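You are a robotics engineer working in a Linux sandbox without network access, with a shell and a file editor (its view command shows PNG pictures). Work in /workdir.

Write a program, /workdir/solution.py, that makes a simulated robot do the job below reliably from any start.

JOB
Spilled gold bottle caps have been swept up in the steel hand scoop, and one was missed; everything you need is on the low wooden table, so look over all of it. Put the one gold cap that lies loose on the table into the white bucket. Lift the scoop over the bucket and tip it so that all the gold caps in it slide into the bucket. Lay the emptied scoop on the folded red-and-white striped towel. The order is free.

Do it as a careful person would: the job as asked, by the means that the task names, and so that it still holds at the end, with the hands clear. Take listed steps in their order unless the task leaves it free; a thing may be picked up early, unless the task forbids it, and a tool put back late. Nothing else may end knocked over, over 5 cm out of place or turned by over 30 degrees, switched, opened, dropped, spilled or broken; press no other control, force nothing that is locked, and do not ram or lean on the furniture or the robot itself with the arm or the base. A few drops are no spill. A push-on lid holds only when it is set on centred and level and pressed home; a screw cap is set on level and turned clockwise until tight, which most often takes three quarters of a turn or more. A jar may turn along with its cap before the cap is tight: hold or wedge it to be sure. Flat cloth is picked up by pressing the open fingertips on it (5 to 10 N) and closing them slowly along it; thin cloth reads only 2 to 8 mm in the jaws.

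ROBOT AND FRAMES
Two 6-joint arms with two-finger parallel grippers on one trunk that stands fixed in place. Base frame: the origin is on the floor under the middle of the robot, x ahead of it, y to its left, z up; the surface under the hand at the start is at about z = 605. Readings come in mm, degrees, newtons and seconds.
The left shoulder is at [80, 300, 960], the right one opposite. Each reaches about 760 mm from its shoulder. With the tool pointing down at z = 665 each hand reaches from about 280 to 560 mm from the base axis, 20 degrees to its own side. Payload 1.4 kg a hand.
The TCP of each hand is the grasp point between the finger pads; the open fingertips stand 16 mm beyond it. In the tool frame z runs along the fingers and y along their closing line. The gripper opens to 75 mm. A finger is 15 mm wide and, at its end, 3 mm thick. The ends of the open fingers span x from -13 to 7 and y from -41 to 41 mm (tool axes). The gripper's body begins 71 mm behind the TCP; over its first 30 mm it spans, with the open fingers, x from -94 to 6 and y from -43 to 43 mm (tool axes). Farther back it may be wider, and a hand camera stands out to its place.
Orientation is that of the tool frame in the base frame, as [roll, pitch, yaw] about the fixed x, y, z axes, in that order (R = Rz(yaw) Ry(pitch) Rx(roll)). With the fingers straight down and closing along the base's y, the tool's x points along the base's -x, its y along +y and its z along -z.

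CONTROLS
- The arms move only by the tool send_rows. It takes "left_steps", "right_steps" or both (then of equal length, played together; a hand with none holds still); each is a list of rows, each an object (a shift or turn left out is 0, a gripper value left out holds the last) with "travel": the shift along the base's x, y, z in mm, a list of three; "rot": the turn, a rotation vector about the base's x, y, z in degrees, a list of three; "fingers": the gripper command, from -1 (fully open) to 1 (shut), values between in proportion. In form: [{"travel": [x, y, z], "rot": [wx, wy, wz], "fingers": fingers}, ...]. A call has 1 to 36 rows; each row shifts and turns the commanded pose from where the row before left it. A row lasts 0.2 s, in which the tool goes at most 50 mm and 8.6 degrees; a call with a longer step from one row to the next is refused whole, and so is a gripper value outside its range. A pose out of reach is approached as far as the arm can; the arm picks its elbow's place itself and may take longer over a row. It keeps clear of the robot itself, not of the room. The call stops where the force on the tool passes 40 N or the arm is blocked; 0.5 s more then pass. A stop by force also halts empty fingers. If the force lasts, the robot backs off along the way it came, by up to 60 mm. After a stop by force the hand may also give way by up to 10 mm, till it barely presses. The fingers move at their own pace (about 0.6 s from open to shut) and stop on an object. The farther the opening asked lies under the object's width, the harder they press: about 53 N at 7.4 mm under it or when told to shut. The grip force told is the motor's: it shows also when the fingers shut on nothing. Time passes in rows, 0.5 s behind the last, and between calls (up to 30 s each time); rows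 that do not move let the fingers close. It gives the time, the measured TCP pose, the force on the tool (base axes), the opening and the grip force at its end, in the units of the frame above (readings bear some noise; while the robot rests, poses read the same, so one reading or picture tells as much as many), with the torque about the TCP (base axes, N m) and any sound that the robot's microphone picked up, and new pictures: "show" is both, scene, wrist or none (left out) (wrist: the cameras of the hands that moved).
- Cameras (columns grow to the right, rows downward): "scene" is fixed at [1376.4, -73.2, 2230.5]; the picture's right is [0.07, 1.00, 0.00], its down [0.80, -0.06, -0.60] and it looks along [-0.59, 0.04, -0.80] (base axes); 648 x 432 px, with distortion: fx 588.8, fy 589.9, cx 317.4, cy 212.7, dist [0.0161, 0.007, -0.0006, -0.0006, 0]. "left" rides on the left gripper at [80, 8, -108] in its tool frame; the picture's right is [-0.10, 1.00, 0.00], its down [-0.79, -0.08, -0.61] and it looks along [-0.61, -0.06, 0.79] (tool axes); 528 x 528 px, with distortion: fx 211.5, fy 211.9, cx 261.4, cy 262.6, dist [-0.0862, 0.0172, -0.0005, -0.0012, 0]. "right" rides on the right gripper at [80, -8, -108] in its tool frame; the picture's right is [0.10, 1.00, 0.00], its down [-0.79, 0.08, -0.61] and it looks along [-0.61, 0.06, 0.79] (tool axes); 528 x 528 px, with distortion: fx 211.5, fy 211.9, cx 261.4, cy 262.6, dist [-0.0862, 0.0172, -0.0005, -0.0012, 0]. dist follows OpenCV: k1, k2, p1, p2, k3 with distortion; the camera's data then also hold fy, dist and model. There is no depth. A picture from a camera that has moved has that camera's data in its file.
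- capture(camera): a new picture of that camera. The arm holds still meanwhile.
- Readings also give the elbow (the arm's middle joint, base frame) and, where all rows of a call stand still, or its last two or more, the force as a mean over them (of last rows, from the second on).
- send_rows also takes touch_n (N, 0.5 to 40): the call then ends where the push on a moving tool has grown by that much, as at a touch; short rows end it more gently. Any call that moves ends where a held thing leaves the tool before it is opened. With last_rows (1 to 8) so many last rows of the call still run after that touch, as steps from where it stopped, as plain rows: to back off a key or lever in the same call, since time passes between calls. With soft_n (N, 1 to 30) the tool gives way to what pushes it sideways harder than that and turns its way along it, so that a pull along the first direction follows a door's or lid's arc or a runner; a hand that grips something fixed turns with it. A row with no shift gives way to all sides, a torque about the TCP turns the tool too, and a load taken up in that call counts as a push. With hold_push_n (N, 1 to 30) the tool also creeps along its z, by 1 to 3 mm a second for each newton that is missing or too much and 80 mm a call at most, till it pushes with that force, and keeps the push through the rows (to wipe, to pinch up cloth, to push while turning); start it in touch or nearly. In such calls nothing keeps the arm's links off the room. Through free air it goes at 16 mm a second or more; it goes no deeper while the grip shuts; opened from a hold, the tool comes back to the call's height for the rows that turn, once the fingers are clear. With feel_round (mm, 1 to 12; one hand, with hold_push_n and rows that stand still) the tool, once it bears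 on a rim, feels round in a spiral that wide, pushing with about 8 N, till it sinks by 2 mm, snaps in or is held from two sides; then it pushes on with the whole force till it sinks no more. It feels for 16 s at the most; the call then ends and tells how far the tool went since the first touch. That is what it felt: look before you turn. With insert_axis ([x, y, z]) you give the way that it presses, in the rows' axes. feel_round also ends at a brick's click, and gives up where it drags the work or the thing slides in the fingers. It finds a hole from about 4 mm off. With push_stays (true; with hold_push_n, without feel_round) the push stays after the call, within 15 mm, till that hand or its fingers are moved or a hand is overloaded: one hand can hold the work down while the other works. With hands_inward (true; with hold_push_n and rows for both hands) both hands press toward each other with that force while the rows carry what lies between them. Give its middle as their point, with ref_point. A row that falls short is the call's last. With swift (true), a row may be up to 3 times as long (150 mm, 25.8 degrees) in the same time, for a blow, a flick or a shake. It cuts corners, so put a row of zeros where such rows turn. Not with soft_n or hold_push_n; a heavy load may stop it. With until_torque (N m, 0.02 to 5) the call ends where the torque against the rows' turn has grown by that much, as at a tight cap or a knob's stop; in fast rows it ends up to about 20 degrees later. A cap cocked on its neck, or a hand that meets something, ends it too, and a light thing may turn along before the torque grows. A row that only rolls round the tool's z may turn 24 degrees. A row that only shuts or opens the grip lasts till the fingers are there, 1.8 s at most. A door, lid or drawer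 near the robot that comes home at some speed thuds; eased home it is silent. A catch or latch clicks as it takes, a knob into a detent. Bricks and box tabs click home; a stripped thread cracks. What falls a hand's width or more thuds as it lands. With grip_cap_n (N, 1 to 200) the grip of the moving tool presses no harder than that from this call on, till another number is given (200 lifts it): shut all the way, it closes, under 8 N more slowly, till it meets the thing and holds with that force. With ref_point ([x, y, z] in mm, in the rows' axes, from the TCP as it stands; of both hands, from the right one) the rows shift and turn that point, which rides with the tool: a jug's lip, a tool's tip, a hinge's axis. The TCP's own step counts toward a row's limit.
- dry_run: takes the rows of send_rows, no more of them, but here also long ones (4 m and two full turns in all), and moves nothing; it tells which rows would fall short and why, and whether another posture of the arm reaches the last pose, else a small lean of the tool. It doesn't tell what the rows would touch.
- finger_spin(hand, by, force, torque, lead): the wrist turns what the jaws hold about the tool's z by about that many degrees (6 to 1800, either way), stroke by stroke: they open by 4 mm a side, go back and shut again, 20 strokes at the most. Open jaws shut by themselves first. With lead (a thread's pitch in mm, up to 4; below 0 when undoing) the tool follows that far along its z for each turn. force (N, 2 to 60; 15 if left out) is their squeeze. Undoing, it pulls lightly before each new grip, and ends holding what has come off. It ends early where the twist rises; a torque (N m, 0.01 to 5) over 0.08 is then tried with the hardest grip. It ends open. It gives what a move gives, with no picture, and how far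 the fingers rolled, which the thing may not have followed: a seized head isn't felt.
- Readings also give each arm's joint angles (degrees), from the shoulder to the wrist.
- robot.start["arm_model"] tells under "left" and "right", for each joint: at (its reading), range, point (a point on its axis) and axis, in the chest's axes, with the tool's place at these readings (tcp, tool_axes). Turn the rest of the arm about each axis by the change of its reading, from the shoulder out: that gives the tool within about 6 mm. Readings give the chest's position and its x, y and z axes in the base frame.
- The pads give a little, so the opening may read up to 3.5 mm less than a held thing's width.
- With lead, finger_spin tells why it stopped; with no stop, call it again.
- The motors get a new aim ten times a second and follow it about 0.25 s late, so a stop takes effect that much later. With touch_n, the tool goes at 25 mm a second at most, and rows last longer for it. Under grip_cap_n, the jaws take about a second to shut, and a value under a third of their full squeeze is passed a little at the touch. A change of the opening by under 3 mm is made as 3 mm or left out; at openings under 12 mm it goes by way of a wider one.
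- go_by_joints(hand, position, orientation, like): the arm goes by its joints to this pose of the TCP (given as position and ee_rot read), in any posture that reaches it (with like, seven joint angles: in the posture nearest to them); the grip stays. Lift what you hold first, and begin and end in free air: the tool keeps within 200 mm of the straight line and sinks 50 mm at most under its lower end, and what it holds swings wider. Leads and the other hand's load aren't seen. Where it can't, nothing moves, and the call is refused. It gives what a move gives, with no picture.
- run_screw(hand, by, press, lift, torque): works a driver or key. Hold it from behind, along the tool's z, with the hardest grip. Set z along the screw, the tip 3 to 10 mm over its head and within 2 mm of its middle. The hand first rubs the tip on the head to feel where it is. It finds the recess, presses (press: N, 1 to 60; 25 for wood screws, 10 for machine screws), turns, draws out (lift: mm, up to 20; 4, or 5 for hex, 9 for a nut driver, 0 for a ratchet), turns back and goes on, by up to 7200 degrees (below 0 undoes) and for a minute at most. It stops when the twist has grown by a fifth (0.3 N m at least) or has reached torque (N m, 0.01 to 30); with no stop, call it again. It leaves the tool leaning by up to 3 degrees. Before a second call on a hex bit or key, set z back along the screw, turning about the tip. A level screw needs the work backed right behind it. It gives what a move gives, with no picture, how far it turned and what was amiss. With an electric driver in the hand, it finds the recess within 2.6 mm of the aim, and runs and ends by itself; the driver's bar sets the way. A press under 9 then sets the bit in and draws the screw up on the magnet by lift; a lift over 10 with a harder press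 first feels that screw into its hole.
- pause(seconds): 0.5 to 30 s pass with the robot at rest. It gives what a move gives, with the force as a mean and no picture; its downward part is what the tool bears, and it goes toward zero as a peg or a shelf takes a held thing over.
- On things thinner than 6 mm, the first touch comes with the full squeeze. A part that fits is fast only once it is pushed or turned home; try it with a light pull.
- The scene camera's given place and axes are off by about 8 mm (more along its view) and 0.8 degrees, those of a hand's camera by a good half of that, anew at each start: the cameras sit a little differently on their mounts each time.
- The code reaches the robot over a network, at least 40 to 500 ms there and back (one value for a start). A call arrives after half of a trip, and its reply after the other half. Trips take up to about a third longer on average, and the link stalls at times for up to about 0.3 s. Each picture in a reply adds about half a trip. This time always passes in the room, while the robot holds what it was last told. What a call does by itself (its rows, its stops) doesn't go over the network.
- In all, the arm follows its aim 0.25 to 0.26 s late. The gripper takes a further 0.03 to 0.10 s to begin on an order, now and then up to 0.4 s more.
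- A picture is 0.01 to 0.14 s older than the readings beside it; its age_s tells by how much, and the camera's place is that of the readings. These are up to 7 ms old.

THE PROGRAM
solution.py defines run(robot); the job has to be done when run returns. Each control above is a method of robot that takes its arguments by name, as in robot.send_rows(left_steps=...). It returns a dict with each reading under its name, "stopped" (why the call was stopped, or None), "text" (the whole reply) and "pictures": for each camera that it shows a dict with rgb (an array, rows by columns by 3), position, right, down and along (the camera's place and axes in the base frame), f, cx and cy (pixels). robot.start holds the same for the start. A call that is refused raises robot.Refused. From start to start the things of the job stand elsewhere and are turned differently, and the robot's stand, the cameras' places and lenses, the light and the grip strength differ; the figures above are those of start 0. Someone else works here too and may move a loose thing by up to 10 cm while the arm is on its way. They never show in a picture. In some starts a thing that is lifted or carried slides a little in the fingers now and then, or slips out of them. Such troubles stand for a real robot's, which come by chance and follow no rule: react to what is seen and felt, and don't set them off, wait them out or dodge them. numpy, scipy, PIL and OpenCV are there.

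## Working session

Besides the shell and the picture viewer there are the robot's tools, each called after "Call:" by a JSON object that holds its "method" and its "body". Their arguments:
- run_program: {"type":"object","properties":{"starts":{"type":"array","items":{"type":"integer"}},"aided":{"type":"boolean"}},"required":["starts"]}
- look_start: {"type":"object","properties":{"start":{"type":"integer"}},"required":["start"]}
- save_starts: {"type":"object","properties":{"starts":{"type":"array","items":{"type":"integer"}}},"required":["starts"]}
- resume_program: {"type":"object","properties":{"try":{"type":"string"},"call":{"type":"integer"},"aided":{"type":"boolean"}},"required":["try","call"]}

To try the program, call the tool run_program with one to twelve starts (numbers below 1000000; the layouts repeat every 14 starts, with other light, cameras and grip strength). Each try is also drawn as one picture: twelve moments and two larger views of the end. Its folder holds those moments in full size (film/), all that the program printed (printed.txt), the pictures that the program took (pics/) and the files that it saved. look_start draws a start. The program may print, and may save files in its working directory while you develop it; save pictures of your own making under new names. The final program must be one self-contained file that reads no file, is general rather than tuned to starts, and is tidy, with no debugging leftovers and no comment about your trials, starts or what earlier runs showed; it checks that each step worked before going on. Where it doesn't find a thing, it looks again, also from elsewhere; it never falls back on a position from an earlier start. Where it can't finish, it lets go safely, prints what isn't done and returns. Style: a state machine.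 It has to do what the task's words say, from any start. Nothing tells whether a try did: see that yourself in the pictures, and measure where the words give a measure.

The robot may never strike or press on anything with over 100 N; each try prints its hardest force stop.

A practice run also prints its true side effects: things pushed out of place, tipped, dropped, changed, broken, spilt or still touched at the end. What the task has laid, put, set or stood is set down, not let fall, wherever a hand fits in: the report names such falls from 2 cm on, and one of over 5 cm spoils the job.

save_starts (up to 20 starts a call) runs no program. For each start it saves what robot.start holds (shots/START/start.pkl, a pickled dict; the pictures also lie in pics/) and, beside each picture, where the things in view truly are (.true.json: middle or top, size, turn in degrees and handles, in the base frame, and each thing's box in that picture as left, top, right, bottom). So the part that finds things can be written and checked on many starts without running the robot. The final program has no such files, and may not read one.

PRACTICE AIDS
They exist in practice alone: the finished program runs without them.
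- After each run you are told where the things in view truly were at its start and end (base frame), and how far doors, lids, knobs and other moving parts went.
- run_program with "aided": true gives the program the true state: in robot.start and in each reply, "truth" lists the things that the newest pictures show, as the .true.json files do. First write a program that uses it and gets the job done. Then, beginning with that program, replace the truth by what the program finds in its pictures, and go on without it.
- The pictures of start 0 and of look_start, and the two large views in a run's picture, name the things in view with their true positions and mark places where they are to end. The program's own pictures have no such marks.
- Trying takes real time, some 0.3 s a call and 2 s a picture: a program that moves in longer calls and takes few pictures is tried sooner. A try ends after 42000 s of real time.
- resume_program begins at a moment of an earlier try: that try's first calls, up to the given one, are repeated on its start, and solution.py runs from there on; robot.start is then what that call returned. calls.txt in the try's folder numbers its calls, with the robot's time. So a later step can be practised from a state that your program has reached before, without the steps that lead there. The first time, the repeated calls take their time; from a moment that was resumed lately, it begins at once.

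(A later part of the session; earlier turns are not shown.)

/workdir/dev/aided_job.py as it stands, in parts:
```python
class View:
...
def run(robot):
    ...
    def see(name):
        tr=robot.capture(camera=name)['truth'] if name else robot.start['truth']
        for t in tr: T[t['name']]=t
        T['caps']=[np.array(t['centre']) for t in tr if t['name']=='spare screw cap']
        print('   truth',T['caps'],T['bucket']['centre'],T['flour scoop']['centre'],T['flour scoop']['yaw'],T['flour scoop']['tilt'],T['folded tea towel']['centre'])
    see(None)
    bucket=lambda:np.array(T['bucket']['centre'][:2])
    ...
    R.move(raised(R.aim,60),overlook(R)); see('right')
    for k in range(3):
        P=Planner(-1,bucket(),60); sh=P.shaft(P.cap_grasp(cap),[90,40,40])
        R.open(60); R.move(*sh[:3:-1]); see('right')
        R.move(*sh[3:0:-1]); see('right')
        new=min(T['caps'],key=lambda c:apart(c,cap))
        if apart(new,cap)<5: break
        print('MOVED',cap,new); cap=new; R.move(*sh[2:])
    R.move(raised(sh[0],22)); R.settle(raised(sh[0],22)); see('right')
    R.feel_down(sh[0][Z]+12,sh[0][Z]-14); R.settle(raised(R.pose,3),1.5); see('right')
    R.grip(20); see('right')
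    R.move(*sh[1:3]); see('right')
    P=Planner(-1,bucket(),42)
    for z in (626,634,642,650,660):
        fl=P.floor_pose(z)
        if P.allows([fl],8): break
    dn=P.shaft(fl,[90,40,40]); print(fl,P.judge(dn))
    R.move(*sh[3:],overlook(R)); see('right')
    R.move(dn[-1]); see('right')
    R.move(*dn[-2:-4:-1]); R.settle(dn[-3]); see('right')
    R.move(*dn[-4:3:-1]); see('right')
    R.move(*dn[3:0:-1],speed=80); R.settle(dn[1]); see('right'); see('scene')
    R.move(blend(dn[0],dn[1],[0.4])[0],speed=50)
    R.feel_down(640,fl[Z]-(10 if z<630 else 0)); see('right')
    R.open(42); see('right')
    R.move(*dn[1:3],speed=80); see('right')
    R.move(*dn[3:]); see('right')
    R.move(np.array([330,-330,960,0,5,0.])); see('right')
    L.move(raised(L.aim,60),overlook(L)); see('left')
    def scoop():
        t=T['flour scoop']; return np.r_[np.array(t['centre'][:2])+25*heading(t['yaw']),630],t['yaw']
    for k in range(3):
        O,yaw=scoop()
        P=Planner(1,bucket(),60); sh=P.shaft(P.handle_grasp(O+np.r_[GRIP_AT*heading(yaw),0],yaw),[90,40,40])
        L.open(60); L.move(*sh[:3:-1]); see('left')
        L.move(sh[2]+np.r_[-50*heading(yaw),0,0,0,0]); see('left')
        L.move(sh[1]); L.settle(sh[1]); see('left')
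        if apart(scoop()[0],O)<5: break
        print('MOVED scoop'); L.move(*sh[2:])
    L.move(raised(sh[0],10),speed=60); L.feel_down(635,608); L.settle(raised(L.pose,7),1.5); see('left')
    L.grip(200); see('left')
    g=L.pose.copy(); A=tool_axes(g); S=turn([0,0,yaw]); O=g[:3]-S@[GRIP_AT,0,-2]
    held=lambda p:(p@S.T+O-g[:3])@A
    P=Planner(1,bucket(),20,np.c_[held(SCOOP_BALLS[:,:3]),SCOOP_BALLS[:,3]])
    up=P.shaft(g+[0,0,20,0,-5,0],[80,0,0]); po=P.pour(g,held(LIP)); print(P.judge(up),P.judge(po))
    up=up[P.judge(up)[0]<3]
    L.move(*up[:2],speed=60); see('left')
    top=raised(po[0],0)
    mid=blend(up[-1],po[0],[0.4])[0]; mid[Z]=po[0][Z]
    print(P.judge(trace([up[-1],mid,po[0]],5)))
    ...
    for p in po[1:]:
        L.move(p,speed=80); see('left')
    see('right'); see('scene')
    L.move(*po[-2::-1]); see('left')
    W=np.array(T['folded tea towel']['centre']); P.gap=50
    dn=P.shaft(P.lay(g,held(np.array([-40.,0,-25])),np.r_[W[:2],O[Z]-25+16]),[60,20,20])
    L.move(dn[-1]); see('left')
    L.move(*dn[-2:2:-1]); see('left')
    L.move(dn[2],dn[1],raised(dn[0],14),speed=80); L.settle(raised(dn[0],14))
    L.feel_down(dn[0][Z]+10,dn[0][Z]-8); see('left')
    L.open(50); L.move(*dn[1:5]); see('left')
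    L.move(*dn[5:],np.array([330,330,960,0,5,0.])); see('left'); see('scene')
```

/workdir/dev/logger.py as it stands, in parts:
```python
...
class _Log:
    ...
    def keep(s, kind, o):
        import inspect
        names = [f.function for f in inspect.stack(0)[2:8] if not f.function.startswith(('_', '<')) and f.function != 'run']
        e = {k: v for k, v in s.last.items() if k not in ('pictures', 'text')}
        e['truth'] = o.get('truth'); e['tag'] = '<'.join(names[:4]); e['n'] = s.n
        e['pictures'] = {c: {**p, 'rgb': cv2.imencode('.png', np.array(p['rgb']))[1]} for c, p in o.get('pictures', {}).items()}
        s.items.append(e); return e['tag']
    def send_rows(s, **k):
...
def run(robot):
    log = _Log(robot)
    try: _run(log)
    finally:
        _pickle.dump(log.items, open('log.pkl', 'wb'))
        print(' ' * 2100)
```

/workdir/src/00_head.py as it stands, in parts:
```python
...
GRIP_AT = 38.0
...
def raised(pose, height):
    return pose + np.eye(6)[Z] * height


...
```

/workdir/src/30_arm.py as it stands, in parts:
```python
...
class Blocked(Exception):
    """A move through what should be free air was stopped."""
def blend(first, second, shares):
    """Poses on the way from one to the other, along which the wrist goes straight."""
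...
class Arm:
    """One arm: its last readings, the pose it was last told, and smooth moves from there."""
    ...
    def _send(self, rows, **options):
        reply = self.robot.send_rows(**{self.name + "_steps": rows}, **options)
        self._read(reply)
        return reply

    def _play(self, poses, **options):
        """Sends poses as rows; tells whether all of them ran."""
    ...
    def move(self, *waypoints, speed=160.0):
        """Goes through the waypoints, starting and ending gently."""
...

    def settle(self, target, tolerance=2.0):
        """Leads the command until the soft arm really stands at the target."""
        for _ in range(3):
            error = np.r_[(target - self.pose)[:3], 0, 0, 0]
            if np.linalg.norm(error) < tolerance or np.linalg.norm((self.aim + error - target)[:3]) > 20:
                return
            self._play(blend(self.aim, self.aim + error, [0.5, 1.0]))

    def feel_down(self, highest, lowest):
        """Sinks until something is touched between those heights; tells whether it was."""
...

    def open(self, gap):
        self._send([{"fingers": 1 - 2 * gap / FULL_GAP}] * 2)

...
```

Call:
{"method": "run_program", "body": {"starts": [4], "aided": true}}

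```text
start 4: the program ran to its end; ended at 158 s after 103 calls; force stops 0; side effects: none; picture: runs/004_start4/film.png
truly, at the start (base frame, mm): spare screw cap middle [501.0, -229.0, 613.0], turned 133.0 degrees; bucket middle [500.0, -50.0, 737.0], turned -90.0 degrees; flour scoop middle [450.0, 260.0, 626.0], turned 0.0 degrees; spare screw cap middle [450.0, 258.0, 622.0], turned -90.0 degrees; spare screw cap middle [414.0, 259.0, 621.0], turned -90.0 degrees; folded tea towel middle [340.0, 120.0, 613.0], turned -90.0 degrees; bucket handle middle [367.0, -50.0, 843.0], turned to 93.0 degrees (shut 93.0, open -93.0)
truly, at the end (base frame, mm): spare screw cap middle [501.0, -229.0, 613.0], turned 133.0 degrees; bucket middle [500.0, -50.0, 737.0], turned -90.0 degrees; flour scoop middle [450.0, 260.0, 626.0], turned 0.0 degrees; spare screw cap middle [450.0, 258.0, 622.0], turned -90.0 degrees; spare screw cap middle [414.0, 259.0, 621.0], turned -90.0 degrees; folded tea towel middle [340.0, 120.0, 613.0], turned -90.0 degrees; bucket handle middle [367.0, -50.0, 843.0], turned to 93.0 degrees (shut 93.0, open -93.0)
truly, parts that move: bucket handle turns from 93 (shut) to -93 (open) degrees: 93 at the start, 93 to 93 on the way, 93 at the end
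 1.1] g50.4/0.1  
  #102 capture left see
   truth [array([ 501., -229.,  613.]), array([450., 258., 622.]), array([414., 259., 621.])] [500.0, -50.0, 737.0] [450.0, 260.0, 626.0] 0.0 0 [340.0, 120.0, 613.0]
  #103 capture scene see
   truth [array([ 501., -229.,  613.]), array([450., 258., 622.]), array([414., 259., 621.])] [500.0, -50.0, 737.0] [450.0, 260.0, 626.0] 0.0 0 [340.0, 120.0, 613.0]
```

```bash
cd /workdir; grep -v capture runs/004*/printed.txt | sed 's/array//g; s/\.0\b//g; s/  */ /g' | cut -c1-210
```

```text
 truth [([ 501., -229., 613.]), ([450., 258., 622.]), ([414., 259., 621.])] [500, -50, 737] [450, 260, 626] 0 0 [340, 120, 613]
 #1 t3.1 r move n12 [461.5 -73. 953. 29.1 14.5 0.1] F[-8.1, -4.6, -3.5] g75/0.1 
 truth [([ 501., -229., 613.]), ([450., 258., 622.]), ([414., 259., 621.])] [500, -50, 737] [450, 260, 626] 0 0 [340, 120, 613]
 #3 t5.7 r open n2 [461.5 -73.1 953.2 29.3 14.5 0.2] F[-5.9, -3.6, -1.6] g60.1/0 
 #4 t10.2 r move n18 [ 496.5 -273.9 766.8 -33.9 -7.8 9.6] F[-6.9, -0.5, 1.9] g60.1/0 
 truth [([ 501., -229., 613.]), ([450., 258., 622.]), ([414., 259., 621.])] [500, -50, 737] [450, 260, 626] 0 0 [340, 120, 613]
 #6 t12.7 r move n6 [ 500. -241.1 661.7 -36.5 -8. 6.3] F[-6.7, 0, 3.1] g60.1/0.1 
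 truth [([ 501., -229., 613.]), ([450., 258., 622.]), ([414., 259., 621.])] [500, -50, 737] [450, 260, 626] 0 0 [340, 120, 613]
 #8 t14.7 r move n3 [ 499.9 -229.8 649. -36.3 -7.9 5.6] F[-8.9, -0.5, 4.6] g60.1/0 
 #9 t15.9 r settle n2 [ 498. -227.8 643.3 -36.4 -8.1 5.4] F[-8.8, -0.5, 3.6] g60.1/0 
 truth [([ 501., -229., 613.]), ([450., 258., 622.]), ([414., 259., 621.])] [500, -50, 737] [450, 260, 626] 0 0 [340, 120, 613]
 #11 t17.7 r feel_down n15 [ 499.5 -227.5 641.6 -36.3 -8. 5.6] F[8, -0.7, -3.7] g60.1/0 STOP in row 2 (right hand): the force on the tool changed by as much as 
 #12 t18.9 r feel_down n14 [ 497.8 -228.2 640.5 -36.3 -8.1 5.1] F[-0.6, -0.2, 0] g60.1/0.1 STOP in row 2 (right hand): the force on the tool changed by as much as 
 #13 t20.2 r feel_down n14 [ 499. -228.1 641.1 -36.3 -8. 5.2] F[-4.7, -0.1, 2.7] g60.1/0.1 STOP in row 2 (right hand): the force on the tool changed by as much as 
 #14 t21.4 r feel_down n14 [ 499.9 -227.8 641.8 -36.3 -7.9 5.3] F[-2.9, 1, 1.3] g60.1/0.1 STOP in row 2 (right hand): the force on the tool changed by as much as 
 #15 t22.6 r settle n2 [ 499.7 -227.5 642. -36.3 -7.9 5.2] F[0.4, 0, -0.4] g60.1/0 
 #16 t24 r settle n2 [ 497.9 -227.6 642.2 -36.3 -8.2 5. ] F[9.5, -0.9, -5.8] g60.1/0.1 
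 #17 t25.2 r settle n2 [ 497.1 -228.1 643.7 -36.4 -8.4 4.6] F[9.9, 0.4, -5.5] g60.1/0.1 
 truth [([ 501., -229., 613.]), ([450., 258., 622.]), ([414., 259., 621.])] [500, -50, 737] [450, 260, 626] 0 0 [340, 120, 613]
 #19 t30.6 r grip n3 [ 497.2 -228.5 645. -36.5 -8.5 4.6] F[-0.9, -0.5, -1.5] g0/0 
 truth [([ 501., -229., 613.]), ([450., 258., 622.]), ([414., 259., 621.])] [500, -50, 737] [450, 260, 626] 0 0 [340, 120, 613]
 #21 t32.9 r move n4 [ 490.5 -252.7 682.9 -32.1 -7.9 7.6] F[3.8, -0.3, -3.7] g0/0 
 truth [([ 501., -229., 613.]), ([450., 258., 622.]), ([414., 259., 621.])] [500, -50, 737] [450, 260, 626] 0 0 [340, 120, 613]
[531.8 -74. 626. 145.9 -19.2 -2.2] (([0., 0., 0., 0., 0., 0., 0., 0., 0., 0.]), ([18.7, 23.4, 27.8, 32.2, 38.1, 42.2, 47.4, 55.8, 70.3, 85.9]))
 #23 t38.8 r move n20 [459. -73.3 950.2 29. 14.4 0.3] F[2.3, 0.4, 1.7] g0/0 
 truth [([ 501., -229., 613.]), ([450., 258., 622.]), ([414., 259., 621.])] [500, -50, 737] [450, 260, 626] 0 0 [340, 120, 613]
 #25 t44 r move n19 [540.6 -80.1 926.7 145.3 -22.4 -2.8] F[5.3, 3, 0.8] g0/0 
 truth [([ 501., -229., 613.]), ([450., 258., 622.]), ([414., 259., 621.])] [500, -50, 737] [450, 260, 626] 0 0 [340, 120, 613]
 #27 t46.2 r move n5 [541.7 -78.8 873.8 145.8 -23.2 -4.1] F[0, 0.5, 0.9] g0/0 
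 #28 t47.5 r settle n2 [541.7 -79.6 866.2 145.8 -23.2 -4. ] F[-0.6, -0.3, 1.8] g0/0.1 
 truth [([ 501., -229., 613.]), ([450., 258., 622.]), ([414., 259., 621.])] [500, -50, 737] [450, 260, 626] 0 0 [340, 120, 613]
 #30 t49.8 r move n5 [541.2 -75.7 770.5 146.1 -23.2 -4. ] F[-3.2, -2.1, 3.3] g0/0 
 truth [([ 501., -229., 613.]), ([450., 258., 622.]), ([414., 259., 621.])] [500, -50, 737] [450, 260, 626] 0 0 [340, 120, 613]
 #32 t52.9 r move n9 [535.4 -76. 663.5 146.6 -21.1 -2.7] F[-7.5, -4.9, 4.4] g0/0 
 #33 t54.1 r settle n2 [535.4 -74.9 662.1 146.7 -21.1 -2.7] F[-3.7, -3.2, 3.3] g0/0 
 truth [([ 501., -229., 613.]), ([450., 258., 622.]), ([414., 259., 621.])] [500, -50, 737] [450, 260, 626] 0 0 [340, 120, 613]
 truth [([ 501., -229., 613.]), ([450., 258., 622.]), ([414., 259., 621.])] [500, -50, 737] [450, 260, 626] 0 0 [340, 120, 613]
 #36 t56.7 r move n4 [534.4 -74.3 644.8 146.5 -20.3 -2.3] F[-4, -2.8, 3.7] g0/0.2 
 #37 t57.9 r feel_down n12 [534. -75. 642.1 146.4 -20.2 -2. ] F[3.7, 3.5, -3.8] g0/0.1 STOP in row 2 (right hand): the force on the tool changed by as much as 
 #38 t59.5 r feel_down n11 [534.1 -75. 641.8 146.5 -20.2 -2.1] F[1.5, 1.6, 0.2] g0/0.1 STOP in row 4 (right hand): the force on the tool changed by as much as 
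 #39 t60.9 r feel_down n11 [534. -74.5 641.7 146.4 -20.3 -2.2] F[1.5, 1.9, -1.2] g0/0 STOP in row 3 (right hand): the force on the tool changed by as much as 
 #40 t62.3 r feel_down n11 [533.9 -74.1 641.5 146.5 -20.3 -2.2] F[0.2, -0.2, 0.5] g0/0.1 STOP in row 3 (right hand): the force on the tool changed by as much as 
 truth [([ 501., -229., 613.]), ([450., 258., 622.]), ([414., 259., 621.])] [500, -50, 737] [450, 260, 626] 0 0 [340, 120, 613]
 #42 t64.2 r open n2 [530.9 -75.3 639.4 146.5 -19.8 -1.6] F[-1.3, -0.7, 1.1] g42.2/0 
 truth [([ 501., -229., 613.]), ([450., 258., 622.]), ([414., 259., 621.])] [500, -50, 737] [450, 260, 626] 0 0 [340, 120, 613]
 #44 t66.8 r move n6 [535.8 -75.4 686.5 146.8 -21.2 -2.5] F[6.6, 4.3, -3.9] g42.2/0.1 
 truth [([ 501., -229., 613.]), ([450., 258., 622.]), ([414., 259., 621.])] [500, -50, 737] [450, 260, 626] 0 0 [340, 120, 613]
 #46 t70.2 r move n10 [539.8 -79.5 923.9 146.2 -22.6 -2. ] F[-0.9, -1.1, -3] g42.2/0 
 truth [([ 501., -229., 613.]), ([450., 258., 622.]), ([414., 259., 621.])] [500, -50, 737] [450, 260, 626] 0 0 [340, 120, 613]
 #48 t76.1 r move n23 [ 329.7 -330. 960.5 0.3 4.7 0. ] F[6.1, 0.2, 2.6] g42.2/0 
 truth [([ 501., -229., 613.]), ([450., 258., 622.]), ([414., 259., 621.])] [500, -50, 737] [450, 260, 626] 0 0 [340, 120, 613]
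 #50 t80.2 l move n14 [457.9 -12.9 954.9 -38.2 19.6 -0.2] F[-10.6, 8.4, -3.2] g75/0 
 truth [([ 501., -229., 613.]), ([450., 258., 622.]), ([414., 259., 621.])] [500, -50, 737] [450, 260, 626] 0 0 [340, 120, 613]
 #52 t82.7 l open n2 [458.1 -12.4 955.5 -38.2 19.6 -0.1] F[-5.6, 4.4, -3] g60.1/0 
 #53 t86.9 l move n17 [516.9 259.4 775.4 -0.8 1.1 0.5] F[-0.2, -0.1, 1.7] g60.1/0 
 truth [([ 501., -229., 613.]), ([450., 258., 622.]), ([414., 259., 621.])] [500, -50, 737] [450, 260, 626] 0 0 [340, 120, 613]
 #55 t89.2 l move n5 [461.1 262.4 693.3 -0.7 -0.7 0.7] F[4.3, 0.5, -2.2] g60.1/0.1 
 truth [([ 501., -229., 613.]), ([450., 258., 622.]), ([414., 259., 621.])] [500, -50, 737] [450, 260, 626] 0 0 [340, 120, 613]
 #57 t91.3 l move n4 [517.1 258.9 668.9 -0.5 1. 0.5] F[-7.6, -0.1, 2.9] g60.1/0 
 #58 t92.6 l settle n2 [511.4 260.2 662.5 -0.5 0.4 0.6] F[3.8, 0.4, -1] g60.1/0 
 #59 t93.8 l settle n2 [511. 260.9 662.5 -0.4 0.3 0.6] F[-3.1, -0.3, 1.3] g60.1/0.2 
 #60 t95.1 l settle n2 [515. 260.5 665.5 -0.4 0.8 0.6] F[-5.9, 0.8, 2] g60.1/0 
 truth [([ 501., -229., 613.]), ([450., 258., 622.]), ([414., 259., 621.])] [500, -50, 737] [450, 260, 626] 0 0 [340, 120, 613]
 #62 t97.2 l move n4 [514.9 259.6 645.6 -0.3 0.3 0.3] F[-1.4, -0.1, -0.1] g60.1/0 
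 #63 t98.5 l feel_down n16 [512.4 260.2 643.2 -0.3 -0.1 0.4] F[2.9, -0.4, -0.6] g60.1/0 STOP in row 2 (left hand): the force on the tool changed by as much as w 
 #64 t99.7 l feel_down n15 [513.5 259.9 643.6 -0.3 0.1 0.2] F[2.2, -0.1, -0.4] g60.1/0 STOP in row 2 (left hand): the force on the tool changed by as much as w 
 #65 t100.9 l feel_down n15 [513.2 259. 643.2 -0.4 0.1 0.2] F[0.4, 0.4, 0.3] g60.1/0.1 STOP in row 2 (left hand): the force on the tool changed by as much as w 
 #66 t102.1 l feel_down n15 [513.1 259.5 643.2 -0.3 0.1 0.2] F[-2, 0.8, 0.4] g60.1/0.1 STOP in row 2 (left hand): the force on the tool changed by as much as w 
 #67 t103.3 l settle n2 [510.6 259.7 643.9 -0.3 -0.4 0.2] F[9.3, -0.2, -4.2] g60.1/0.1 
 #68 t104.5 l settle n2 [510.2 260. 649.5 -0.2 -0.8 0.2] F[6.2, -0.3, -4] g60.1/0 
 #69 t105.8 l settle n2 [519.1 259.2 658. -0.2 0.3 0.1] F[-4.9, 0, 0.8] g60.1/0 
 truth [([ 501., -229., 613.]), ([450., 258., 622.]), ([414., 259., 621.])] [500, -50, 737] [450, 260, 626] 0 0 [340, 120, 613]
 #71 t108.5 l grip n3 [519.5 259. 659.1 -0.2 0.2 0.1] F[-2.7, 0.1, 0.5] g0/36.3 
 truth [([ 501., -229., 613.]), ([450., 258., 622.]), ([414., 259., 621.])] [500, -50, 737] [450, 260, 626] 0 0 [340, 120, 613]
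(([0. , 0. , 0. , 0. , 0. , 0. , 0. , 0. , 0.4]), ([103.9, 118.5, 109.6, 107.9, 113.7, 117.3, 126.2, 141.8, 162. ])) (([0., 0., 0., 0., 0.]), ([37.5, 56.8, 63.6, 67.2, 71.1]))
 #73 t112.3 l move n7 [516.6 257.8 705.5 -0.4 -5.2 0.4] F[14.7, -0.5, -4.2] g0/37.7 
 truth [([ 501., -229., 613.]), ([450., 258., 622.]), ([414., 259., 621.])] [500, -50, 737] [450, 260, 626] 0 0 [340, 120, 613]
(([0.4, 0. , 0. , 0. , 0. , 0. , 0. , 0. , 0. , 0. , 0. ]), ([162. , 144.5, 127.5, 111.3, 96.4, 81.5, 63.1, 47. , 40.6, 37.9, 37.5]))
 #75 t118.7 l move n25 [528.9 120.6 930.1 73. -6.1 -10.6] F[0.4, 0, 0.2] g0/36.3 
 truth [([ 501., -229., 613.]), ([450., 258., 622.]), ([414., 259., 621.])] [500, -50, 737] [450, 260, 626] 0 0 [340, 120, 613]
 truth [([ 501., -229., 613.]), ([450., 258., 622.]), ([414., 259., 621.])] [500, -50, 737] [450, 260, 626] 0 0 [340, 120, 613]
 #78 t122 l move n7 [536.1 107.2 960.2 67.9 9.8 -12.2] F[-6.7, 3.3, -2.6] g0/36.7 
 truth [([ 501., -229., 613.]), ([450., 258., 622.]), ([414., 259., 621.])] [500, -50, 737] [450, 260, 626] 0 0 [340, 120, 613]
 #80 t124.8 l move n7 [534. 86.3 971.4 62.2 24.9 -13.1] F[-5.7, 4, -2.4] g0/36.9 
 truth [([ 501., -229., 613.]), ([450., 258., 622.]), ([414., 259., 621.])] [500, -50, 737] [450, 260, 626] 0 0 [340, 120, 613]
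 #82 t127.5 l move n7 [523.1 58.6 967.4 56.9 39.7 -13.4] F[9.1, -7.8, 4.5] g0/37.1 
 truth [([ 501., -229., 613.]), ([450., 258., 622.]), ([414., 259., 621.])] [500, -50, 737] [450, 260, 626] 0 0 [340, 120, 613]
 #84 t130.2 l move n7 [503.4 27.8 975.7 51.6 54.6 -14.9] F[-6.5, 10.1, -4.5] g0/37.6 
 truth [([ 501., -229., 613.]), ([450., 258., 622.]), ([414., 259., 621.])] [500, -50, 737] [450, 260, 626] 0 0 [340, 120, 613]
 truth [([ 501., -229., 613.]), ([450., 258., 622.]), ([414., 259., 621.])] [500, -50, 737] [450, 260, 626] 0 0 [340, 120, 613]
 truth [([ 501., -229., 613.]), ([450., 258., 622.]), ([414., 259., 621.])] [500, -50, 737] [450, 260, 626] 0 0 [340, 120, 613]
 #88 t134.9 l move n11 [529.3 118.4 920.2 73.4 -5.5 -9.6] F[8.2, -2.8, -0.1] g0/37.1 
 truth [([ 501., -229., 613.]), ([450., 258., 622.]), ([414., 259., 621.])] [500, -50, 737] [450, 260, 626] 0 0 [340, 120, 613]
 #90 t138.2 l move n7 [389.9 176.3 931.4 48.5 0.1 0.3] F[-1, 0.1, -0.5] g0/37 
 truth [([ 501., -229., 613.]), ([450., 258., 622.]), ([414., 259., 621.])] [500, -50, 737] [450, 260, 626] 0 0 [340, 120, 613]
 #92 t141.2 l move n8 [393.5 176.7 779.9 48.5 0.6 -0.7] F[-1.4, 0.2, 3.1] g0/36.4 
 truth [([ 501., -229., 613.]), ([450., 258., 622.]), ([414., 259., 621.])] [500, -50, 737] [450, 260, 626] 0 0 [340, 120, 613]
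 #94 t144.2 l move n8 [390.3 177.6 693.8 48.3 0.3 0. ] F[-0.3, -0.9, 1.8] g0/37.7 
 #95 t145.5 l settle n2 [391. 177.5 688.5 48.2 0.2 0.1] F[-3, 0.7, 2.4] g0/37 
 #96 t148.2 l feel_down n9 [392.4 177.5 666.6 48.2 0.1 0.2] F[-1.9, 0.8, 2.2] g0/36.7 
 truth [([ 501., -229., 613.]), ([450., 258., 622.]), ([414., 259., 621.])] [500, -50, 737] [450, 260, 626] 0 0 [340, 120, 613]
 #98 t150.3 l open n2 [392.7 177.3 666.7 48.2 0.1 0.1] F[-2.6, 1, 2.4] g50.4/0.1 
 #99 t152.6 l move n7 [386.5 179. 797.8 48.3 -0. 0.5] F[3, 0.3, -2] g50.4/0.1 
 truth [([ 501., -229., 613.]), ([450., 258., 622.]), ([414., 259., 621.])] [500, -50, 737] [450, 260, 626] 0 0 [340, 120, 613]
 #101 t156.6 l move n13 [331.2 327.9 959.7 -0.1 4.9 0.3] F[4.5, -0.7, 1.1] g50.4/0.1 
 truth [([ 501., -229., 613.]), ([450., 258., 622.]), ([414., 259., 621.])] [500, -50, 737] [450, 260, 626] 0 0 [340, 120, 613]
 truth [([ 501., -229., 613.]), ([450., 258., 622.]), ([414., 259., 621.])] [500, -50, 737] [450, 260, 626] 0 0 [340, 120, 613]
 
```

```bash
cd /workdir; cat > dev/probe3.py <<'EOF'
def run(robot):
    R=Arm(robot,'right'); R.open(60)
    for P in (np.array([370,-320,645,0,0,0.]),np.array([525,-320,645,-20,0,0.])):
        R.move(raised(P,120),P)
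        print('plain')
        for k in range(4): R._play(blend(R.aim,raised(R.aim,-10),[.33,.67,1]))
        R._play(blend(R.aim,R.aim,[1,1]))
        for k in range(6): R._play(blend(R.aim,raised(R.aim,4),[.5,1]))
        R.move(raised(P,50)); R.move(P)
        print('still')
        for k in range(2): R._play(blend(R.aim,R.aim,[1,1,1,1]))
        print('push')
        try: o=R._send([{}]*10,hold_push_n=3,insert_axis=[0,0,-1])
        except robot.Refused as e: print(e); o=R._send([{}]*10,hold_push_n=3)
        print(o['text'].split('chest axes')[1][50:])
        R._send([{}]*2)
        for k in range(4): R._send([{'travel':[0,0,1.5]}]*2)
        R.aim=R.pose.copy(); R.move(raised(P,50))
EOF
cat src/00_head.py src/20_plan.py src/30_arm.py dev/probe3.py dev/logger.py > solution.py
cat > dev/pr <<'EOF'
#!/bin/bash
grep -v '#.* capture' /workdir/runs/$1*/printed.txt | sed 's/array//g; s/\.0\b//g; s/  */ /g' | cut -c1-${2:-200}
EOF
chmod +x dev/pr
```

```text
(no output)
```

Call:
{"method": "run_program", "body": {"starts": [4]}}

```text
start 4: the program ran to its end; ended at 73 s after 47 calls; force stops 0; side effects: none; picture: runs/005_start4/film.png
truly, at the start (base frame, mm): spare screw cap middle [501.0, -229.0, 613.0], turned 133.0 degrees; bucket middle [500.0, -50.0, 737.0], turned -90.0 degrees; flour scoop middle [450.0, 260.0, 626.0], turned 0.0 degrees; spare screw cap middle [450.0, 258.0, 622.0], turned -90.0 degrees; spare screw cap middle [414.0, 259.0, 621.0], turned -90.0 degrees; folded tea towel middle [340.0, 120.0, 613.0], turned -90.0 degrees; bucket handle middle [367.0, -50.0, 843.0], turned to 93.0 degrees (shut 93.0, open -93.0)
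truly, at the end (base frame, mm): spare screw cap middle [501.0, -229.0, 613.0], turned 133.0 degrees; bucket middle [500.0, -50.0, 737.0], turned -90.0 degrees; flour scoop middle [450.0, 260.0, 626.0], turned 0.0 degrees; spare screw cap middle [450.0, 258.0, 622.0], turned -90.0 degrees; spare screw cap middle [414.0, 259.0, 621.0], turned -90.0 degrees; folded tea towel middle [340.0, 120.0, 613.0], turned -90.0 degrees; bucket handle middle [367.0, -50.0, 843.0], turned to 93.0 degrees (shut 93.0, open -93.0); receiving carboy middle [867.0, -68.0, 819.0], turned -63.0 degrees
truly, parts that move: bucket handle turns from 93 (shut) to -93 (open) degrees: 93 at the start, 93 to 93 on the way, 93 at the end
, -0.5, 0.4] g60.1/0.1  
  #44 t68.0 r  n2 [ 528.3 -320.4  623.3  -19.7    0.5    0.3] F[3.1, -0.8, -0.9] g60.1/0.1  
  #45 t69.3 r  n2 [ 525.4 -319.7  622.4  -19.6    0.1    0.2] F[11.7, 0.1, -5.9] g60.1/0.0  
  #46 t70.5 r  n2 [ 523.9 -320.2  623.   -19.7   -0.2    0.1] F[5.4, 0.6, -4.5] g60.1/0.1  
  #47 t72.3 r move n5 [ 526.2 -320.1  695.1  -19.9   -0.     0. ] F[4.8, 0.1, -2.0] g60.1/0.0
```

```bash
cd /workdir; dev/pr 005
```

```text
 #1 t1.4 r open n2 [ 396.6 -302.8 884.5 0. -0.1 -0.3] F[-0.2, 0.4, 0.2] g60.1/0.1 
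 #2 t4.2 r move n10 [ 369.9 -320.2 646.9 -0.2 0.1 -0.1] F[-4.2, 1, 3.4] g60.1/0.1 
plain
 #3 t5.7 r n3 [ 369.1 -320.7 637.2 -0.2 -0. -0.1] F[-4, 1, 5.1] g60.1/0.1 
 #4 t7.2 r n3 [ 370.5 -321.4 627.5 -0.2 0.1 -0.1] F[-0.5, 1, 2.6] g60.1/0 
 #5 t8.6 r n3 [ 369.8 -320.9 620. -0.1 -0. -0.1] F[-2.8, -0.1, 4.9] g60.1/0 
 #6 t10.1 r n3 [ 370.1 -320.7 619.7 -0.2 -0.7 -0.2] F[-3.1, -0.1, 12.2] g59.8/0.1 
 #7 t11.3 r n2 [ 370.1 -320.7 619.7 -0.2 -0.7 -0.2] F[-3.7, 1, 12.1] g59.8/0.1 
 #8 t12.6 r n2 [ 370.1 -320.1 619.9 -0.1 -0.7 -0.2] F[-1.1, 0.8, 8.1] g59.8/0.1 
 #9 t13.8 r n2 [ 370. -320.6 620.1 -0.2 -0.7 -0.2] F[1.5, 0.9, 4.9] g59.8/0 
 #10 t15.1 r n2 [ 370.1 -320.6 620.1 -0.2 -0.7 -0.2] F[2.7, 0.3, 2.6] g59.8/0 
 #11 t16.3 r n2 [ 370. -320.4 620.3 -0.1 -0.4 -0.2] F[2.2, -0.5, -0.7] g60.1/0.1 
 #12 t17.6 r n2 [ 365.5 -320.4 620.5 -0.2 -0.9 -0.2] F[1.1, 0.5, -2.8] g60.1/0 
 #13 t18.9 r n2 [ 368.2 -320.8 625.2 -0.2 -0.4 -0.2] F[1.8, -0.2, -2.8] g60.1/0.1 
 #14 t20.7 r move n5 [ 369.5 -319.9 692.4 -0.1 -0.3 -0.2] F[2.9, -1, -3.8] g60.1/0.1 
 #15 t22.4 r move n4 [ 370.1 -321. 648.4 -0.2 0.2 -0.2] F[-1.5, 0.3, 3.1] g60.1/0 
still
 #16 t24 r n4 [ 370.2 -320.9 648.4 -0.2 0.2 -0.2] F[-1.9, 0.3, 2.6] g60.1/0.1 
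 #17 t25.7 r n4 [ 370.2 -321. 648.4 -0.2 0.2 -0.2] F[-2.8, 1.1, 1.8] g60.1/0.1 
push
 #18 t28.6 r n10 [ 369.5 -320.8 625.5 -0.2 -0. -0.2] F[-2.2, -0.2, 1.5] g60.1/0.1 
0]]
 #19 t29.8 r n2 [ 369.6 -320.8 625.5 -0.2 -0. -0.2] F[-1.8, 0.4, 2.8] g60.1/0 
 #20 t31.1 r n2 [ 370.9 -320.6 625.8 -0.2 0.2 -0.2] F[-0.3, -0.6, 0.1] g60.1/0 
 #21 t32.4 r n2 [ 369.1 -320.1 626. -0.1 -0.1 -0.2] F[1.7, -0.2, -1.7] g60.1/0.1 
 #22 t33.6 r n2 [ 367.7 -319.8 627.3 -0.1 -0.4 -0.2] F[2.7, -0.1, -3.8] g60.1/0.1 
 #23 t34.9 r n2 [ 367.6 -320.2 630.3 -0.1 -0.3 -0.2] F[2.5, -0.4, -3.1] g60.1/0.1 
 #24 t36.7 r move n5 [ 371.5 -319.9 694.4 -0. 0. 0.1] F[2.7, -0.3, -3.4] g60.1/0.1 
 #25 t40 r move n12 [ 528.3 -318.9 653.4 -19.5 0.4 0.3] F[-4.7, 0.9, 2.6] g60.1/0.1 
plain
 #26 t41.4 r n3 [ 529.1 -318.7 642.8 -19.5 0.6 0.4] F[2.1, -0.3, -0.9] g60.1/0.1 
 #27 t42.8 r n3 [ 527. -318.8 633.3 -19.5 0.3 0.3] F[-8.1, 0.1, 2.5] g60.1/0 
 #28 t44.3 r n3 [ 528.9 -319.1 623.8 -19.5 0.6 0.4] F[-8.3, 0.1, 3.4] g60.1/0.1 
 #29 t45.7 r n3 [ 528.6 -319. 621.3 -19.5 0.1 0.2] F[-6.8, 1.5, 5.9] g60.1/0 
 #30 t47 r n2 [ 528.6 -319. 621.3 -19.5 0.1 0.2] F[-7.1, 1.1, 6.1] g60.1/0.1 
 #31 t48.2 r n2 [ 528.5 -319.1 621.7 -19.5 0.1 0.2] F[5.2, -0.6, 1.5] g60.1/0.2 
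 #32 t49.5 r n2 [ 528.5 -319.2 621.8 -19.5 0.3 0.3] F[5.8, -0.5, 0.5] g59.8/0.1 
 #33 t50.8 r n2 [ 528.5 -319. 621.8 -19.5 0.5 0.3] F[6.9, -0.3, -1.4] g59.8/0.1 
 #34 t52 r n2 [ 528.1 -319.1 622. -19.5 0.6 0.4] F[8.1, 0.3, -2.8] g60.1/0 
 #35 t53.3 r n2 [ 524.5 -319. 622. -19.5 -0.1 0.2] F[6.9, 0.7, -3.6] g60.1/0 
 #36 t54.5 r n2 [ 523.3 -319.3 625.3 -19.6 -0.3 0.1] F[13.2, -0.2, -6.2] g60.1/0 
 #37 t56.4 r move n5 [ 524.5 -318.9 691.8 -19.5 -0.3 0.1] F[12.4, -0.1, -4.3] g60.1/0.2 
 #38 t58.1 r move n4 [ 528.6 -319.5 654.1 -19.6 0.5 0.3] F[-12.6, 1, 4.9] g60.1/0.1 
still
 #39 t59.8 r n4 [ 528.9 -319.6 654.4 -19.6 0.5 0.4] F[-6.7, 1, 2.2] g60.1/0.1 
 #40 t61.4 r n4 [ 529. -319.7 654.3 -19.6 0.6 0.4] F[-5.6, 0.8, 3.2] g60.1/0.1 
push
 #41 t64.2 r n10 [ 530.2 -320.4 624.2 -19.6 0.7 0.4] F[-11, -0.1, 4.6] g60.1/0 
0]]
 #42 t65.5 r n2 [ 530.4 -320.2 624.3 -19.6 0.7 0.4] F[-6.2, 0.9, 2.9] g60.1/0.1 
 #43 t66.8 r n2 [ 528.3 -320.1 623.1 -19.6 0.4 0.3] F[-1.3, -0.5, 0.4] g60.1/0.1 
 #44 t68 r n2 [ 528.3 -320.4 623.3 -19.7 0.5 0.3] F[3.1, -0.8, -0.9] g60.1/0.1 
 #45 t69.3 r n2 [ 525.4 -319.7 622.4 -19.6 0.1 0.2] F[11.7, 0.1, -5.9] g60.1/0 
 #46 t70.5 r n2 [ 523.9 -320.2 623. -19.7 -0.2 0.1] F[5.4, 0.6, -4.5] g60.1/0.1 
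 #47 t72.3 r move n5 [ 526.2 -320.1 695.1 -19.9 -0. 0. ] F[4.8, 0.1, -2] g60.1/0 
 
```

```bash
cd /workdir; python3 - <<'EOF'
p='src/30_arm.py'; s=open(p).read()
a=s.index('    def settle('); b=s.index('    def open(')
s=s[:a]+'''    def lower(self, target, slack=0.0, above=None):
        """Sinks in short steps until it is slack under the target or rests on something.

        The soft arm is steered sideways onto the line down from the pose above.  A touch shows
        as a height that no longer follows the command.  Tells whether there was one.
        """
        line = np.array([target, raised(target, 1) if above is None else above])
        free_lag = np.clip(self.pose[Z] - self.aim[Z], 2, 9)
        for _ in range(16):
            height = self.pose[Z]
            left = height - target[Z] + slack
            if left < 2:
                break
            step = np.clip(left, 4, 8)
            goal = np.array([np.interp(height - step, line[:, Z], column) for column in line.T])
            goal[:2] = self.aim[:2] + 0.7 * (goal - self.pose)[:2]
            goal[Z] = self.aim[Z] - step
            if not self._play(blend(self.aim, goal, [0.5, 1.0])):
                raise Blocked(f"the {self.name} hand met something")
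            pressed = self.pose[Z] - self.aim[Z] - free_lag
            if pressed > 14 or (pressed > 7 and height - self.pose[Z] < 1.5):
                self._play(blend(self.aim, raised(self.aim, pressed), [0.5, 1.0]))
                return True
        return False

'''+s[b:]
open(p,'w').write(s)
p='dev/aided_job.py'; s=open(p).read()
s=s.replace("""    R.move(raised(sh[0],22)); R.settle(raised(sh[0],22)); see('right')
    R.feel_down(sh[0][Z]+12,sh[0][Z]-14); R.settle(raised(R.pose,3),1.5); see('right')""","""    R.move(raised(sh[0],22)); see('right')
    print('touch',R.lower(sh[0],14),sh[0]); see('right')""")
s=s.replace(" R.settle(dn[-3]);","").replace(" R.settle(dn[1]);","").replace(" L.settle(sh[1]);","").replace(" L.settle(raised(dn[0],14))","")
s=s.replace("""    R.move(blend(dn[0],dn[1],[0.4])[0],speed=50)
    R.feel_down(640,fl[Z]-(10 if z<630 else 0));""","""    print('touch',R.lower(fl,10 if z<630 else 0,dn[1]),fl);""")
s=s.replace("L.move(raised(sh[0],10),speed=60); L.feel_down(635,608); L.settle(raised(L.pose,7),1.5);","print('touch',L.lower(sh[0],4),sh[0]);")
s=s.replace("L.feel_down(dn[0][Z]+10,dn[0][Z]-8);","print('touch',L.lower(dn[0],6),dn[0]);")
s=s.replace("O=g[:3]-S@[GRIP_AT,0,-2]","O=np.r_[(g[:3]-S@[GRIP_AT,0,0])[:2],630]")
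s=s.replace("        print('   truth',T['caps'],T['bucket']['centre'],T['flour scoop']['centre'],T['flour scoop']['yaw'],T['flour scoop']['tilt'],T['folded tea towel']['centre'])\n","")
open(p,'w').write(s)
p='dev/logger.py'; s=open(p).read()
s=s.replace("        s.items.append(e); return","""        if o.get('truth'):
            tr = o['truth']; caps = [t['centre'] for t in tr if t['name'] == 'spare screw cap']
            now = {t['name'].split()[-1]: (t['centre'], t['yaw'], t['tilt']) for t in tr if t['name'] in ('bucket', 'flour scoop', 'folded tea towel')}
            now['caps'] = caps
            ch = {k: v for k, v in now.items() if s.seen.get(k) != v}; s.seen.update(now)
            if ch: print('      truth', ch)
        s.items.append(e); return""").replace("s.n = 0\n","s.n = 0; s.seen = {}\n").replace("print(' ' * 2100)","print('.')")
open(p,'w').write(s)
EOF
cat src/00_head.py src/20_plan.py src/30_arm.py dev/aided_job.py dev/logger.py > solution.py
```

```text
(no output)
```

Call:
{"method": "run_program", "body": {"starts": [4], "aided": true}}

```text
start 4: the program ran to its end; ended at 152 s after 98 calls; force stops 0; side effects: none; picture: runs/006_start4/film.png
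truly, at the start (base frame, mm): spare screw cap middle [501.0, -229.0, 613.0], turned 133.0 degrees; bucket middle [500.0, -50.0, 737.0], turned -90.0 degrees; flour scoop middle [450.0, 260.0, 626.0], turned 0.0 degrees; spare screw cap middle [450.0, 258.0, 622.0], turned -90.0 degrees; spare screw cap middle [414.0, 259.0, 621.0], turned -90.0 degrees; folded tea towel middle [340.0, 120.0, 613.0], turned -90.0 degrees; bucket handle middle [367.0, -50.0, 843.0], turned to 93.0 degrees (shut 93.0, open -93.0)
truly, at the end (base frame, mm): bucket middle [502.0, -50.0, 737.0], turned -90.0 degrees; flour scoop middle [355.0, 132.0, 643.0], turned 41.0 degrees; folded tea towel middle [344.0, 116.0, 613.0], turned -93.0 degrees; bucket handle middle [369.0, -50.0, 843.0], turned to 93.0 degrees (shut 93.0, open -93.0)
truly, parts that move: bucket handle turns from 93 (shut) to -93 (open) degrees: 93 at the start, 93 to 93 on the way, 93 at the end
([511.0, 23.0, 915.0], 69.0, 48), 'caps': [[538.0, -115.0, 617.0], [455.0, 17.0, 617.0]]}
  #75 t120.8 l move n7 [522.8  58.4 965.9  56.9  39.6 -13. ] F[1.0, 0.6, -0.2] g20.7/54.7  ['heard: thud']
  #76 capture left see
      truth {'scoop': ([500.0, 3.0, 912.0], 74.0, 63)}
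  #77 t123.5 l move n7 [503.5  27.  971.7  51.4  54.2 -14.1] F[-5.5, 9.0, -4.2] g20.5/53.7  
  #78 capture left see
  #79 capture right see
      truth {'caps': []}
  #80 capture scene see
      truth {'scoop': ([518.0, 64.0, 903.0], 75.0, 12)}
  #81 t128.1 l move n11 [531.8 122.5 909.9  74.1  -4.5  -9.1] F[10.4, -2.9, 1.0] g20.5/54.2  
  #82 capture left see
      truth {'scoop': ([356.0, 133.0, 919.0], 44.0, 9)}
  #83 t131.6 l move n7 [398.6 173.5 930.5  42.8   0.7   0.7] F[5.6, -0.4, -0.2] g20.5/54.3  
      truth {'caps': [[538.0, -76.0, 617.0], [538.0, -115.0, 617.0]]}
  #84 capture left see
      truth {'scoop': ([354.0, 134.0, 732.0], 43.0, 10)}
  #85 t134.8 l move n9 [397.8 174.6 743.3  42.5   1.3  -0.3] F[-0.2, -0.3, 2.2] g20.5/54.1  
      truth {'caps': []}
  #86 capture left see
      truth {'scoop': ([354.0, 133.0, 654.0], 43.0, 8)}
  #87 t137.8 l move n8 [397.4 173.7 660.2  42.5   0.9   0.2] F[-2.3, 0.4, 1.3] g20.5/54.6  
      truth {'scoop': ([353.0, 133.0, 648.0], 43.0, 6)}
  #88 t139.1 l lower n2 [396.8 173.6 650.9  42.5   0.8   0.3] F[-3.2, 0.1, 3.8] g20.5/54.3  
      truth {'scoop': ([353.0, 133.0, 644.0], 43.0, 6)}
  #89 t140.3 l lower n2 [396.2 172.7 642.7  42.4   0.6   0.4] F[-4.5, 1.4, 3.3] g20.5/54.1  
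      truth {'scoop': ([355.0, 133.0, 643.0], 43.0, 7)}
  #90 t141.6 l lower n2 [399.  173.2 637.8  42.4   0.8   0.3] F[-1.3, 1.0, 3.1] g20.2/54.7  
      truth {'scoop': ([356.0, 133.0, 643.0], 43.0, 8), 'towel': ([340.0, 120.0, 612.0], -90.0, 0)}
  #91 t142.9 l lower n2 [400.1 172.2 634.7  42.3   1.    0. ] F[-0.7, 1.2, 7.1] g20.2/54.5  
touch False [397.  173.2 640.6  42.8   0.4   0.2]
  #92 capture left see
      truth {'scoop': ([361.0, 126.0, 641.0], 41.0, 1), 'towel': ([344.0, 116.0, 613.0], -93.0, 0)}
  #93 t144.8 l open n2 [398.4 172.9 635.4  42.4   0.8   0.3] F[0.5, 1.5, 3.1] g50.2/0.0  
      truth {'scoop': ([355.0, 132.0, 643.0], 41.0, 22)}
  #94 t147.1 l move n7 [393.5 175.7 767.8  42.6   0.1   1.1] F[0.9, -0.2, -2.0] g50.4/0.1  
      truth {'scoop': ([355.0, 132.0, 643.0], 41.0, 21)}
  #95 capture left see
  #96 t151.2 l move n13 [329.9 331.7 959.5   0.1   4.6   0.1] F[-0.5, -1.8, -0.8] g50.4/0.1  
  #97 capture left see
  #98 capture scene see
.
```

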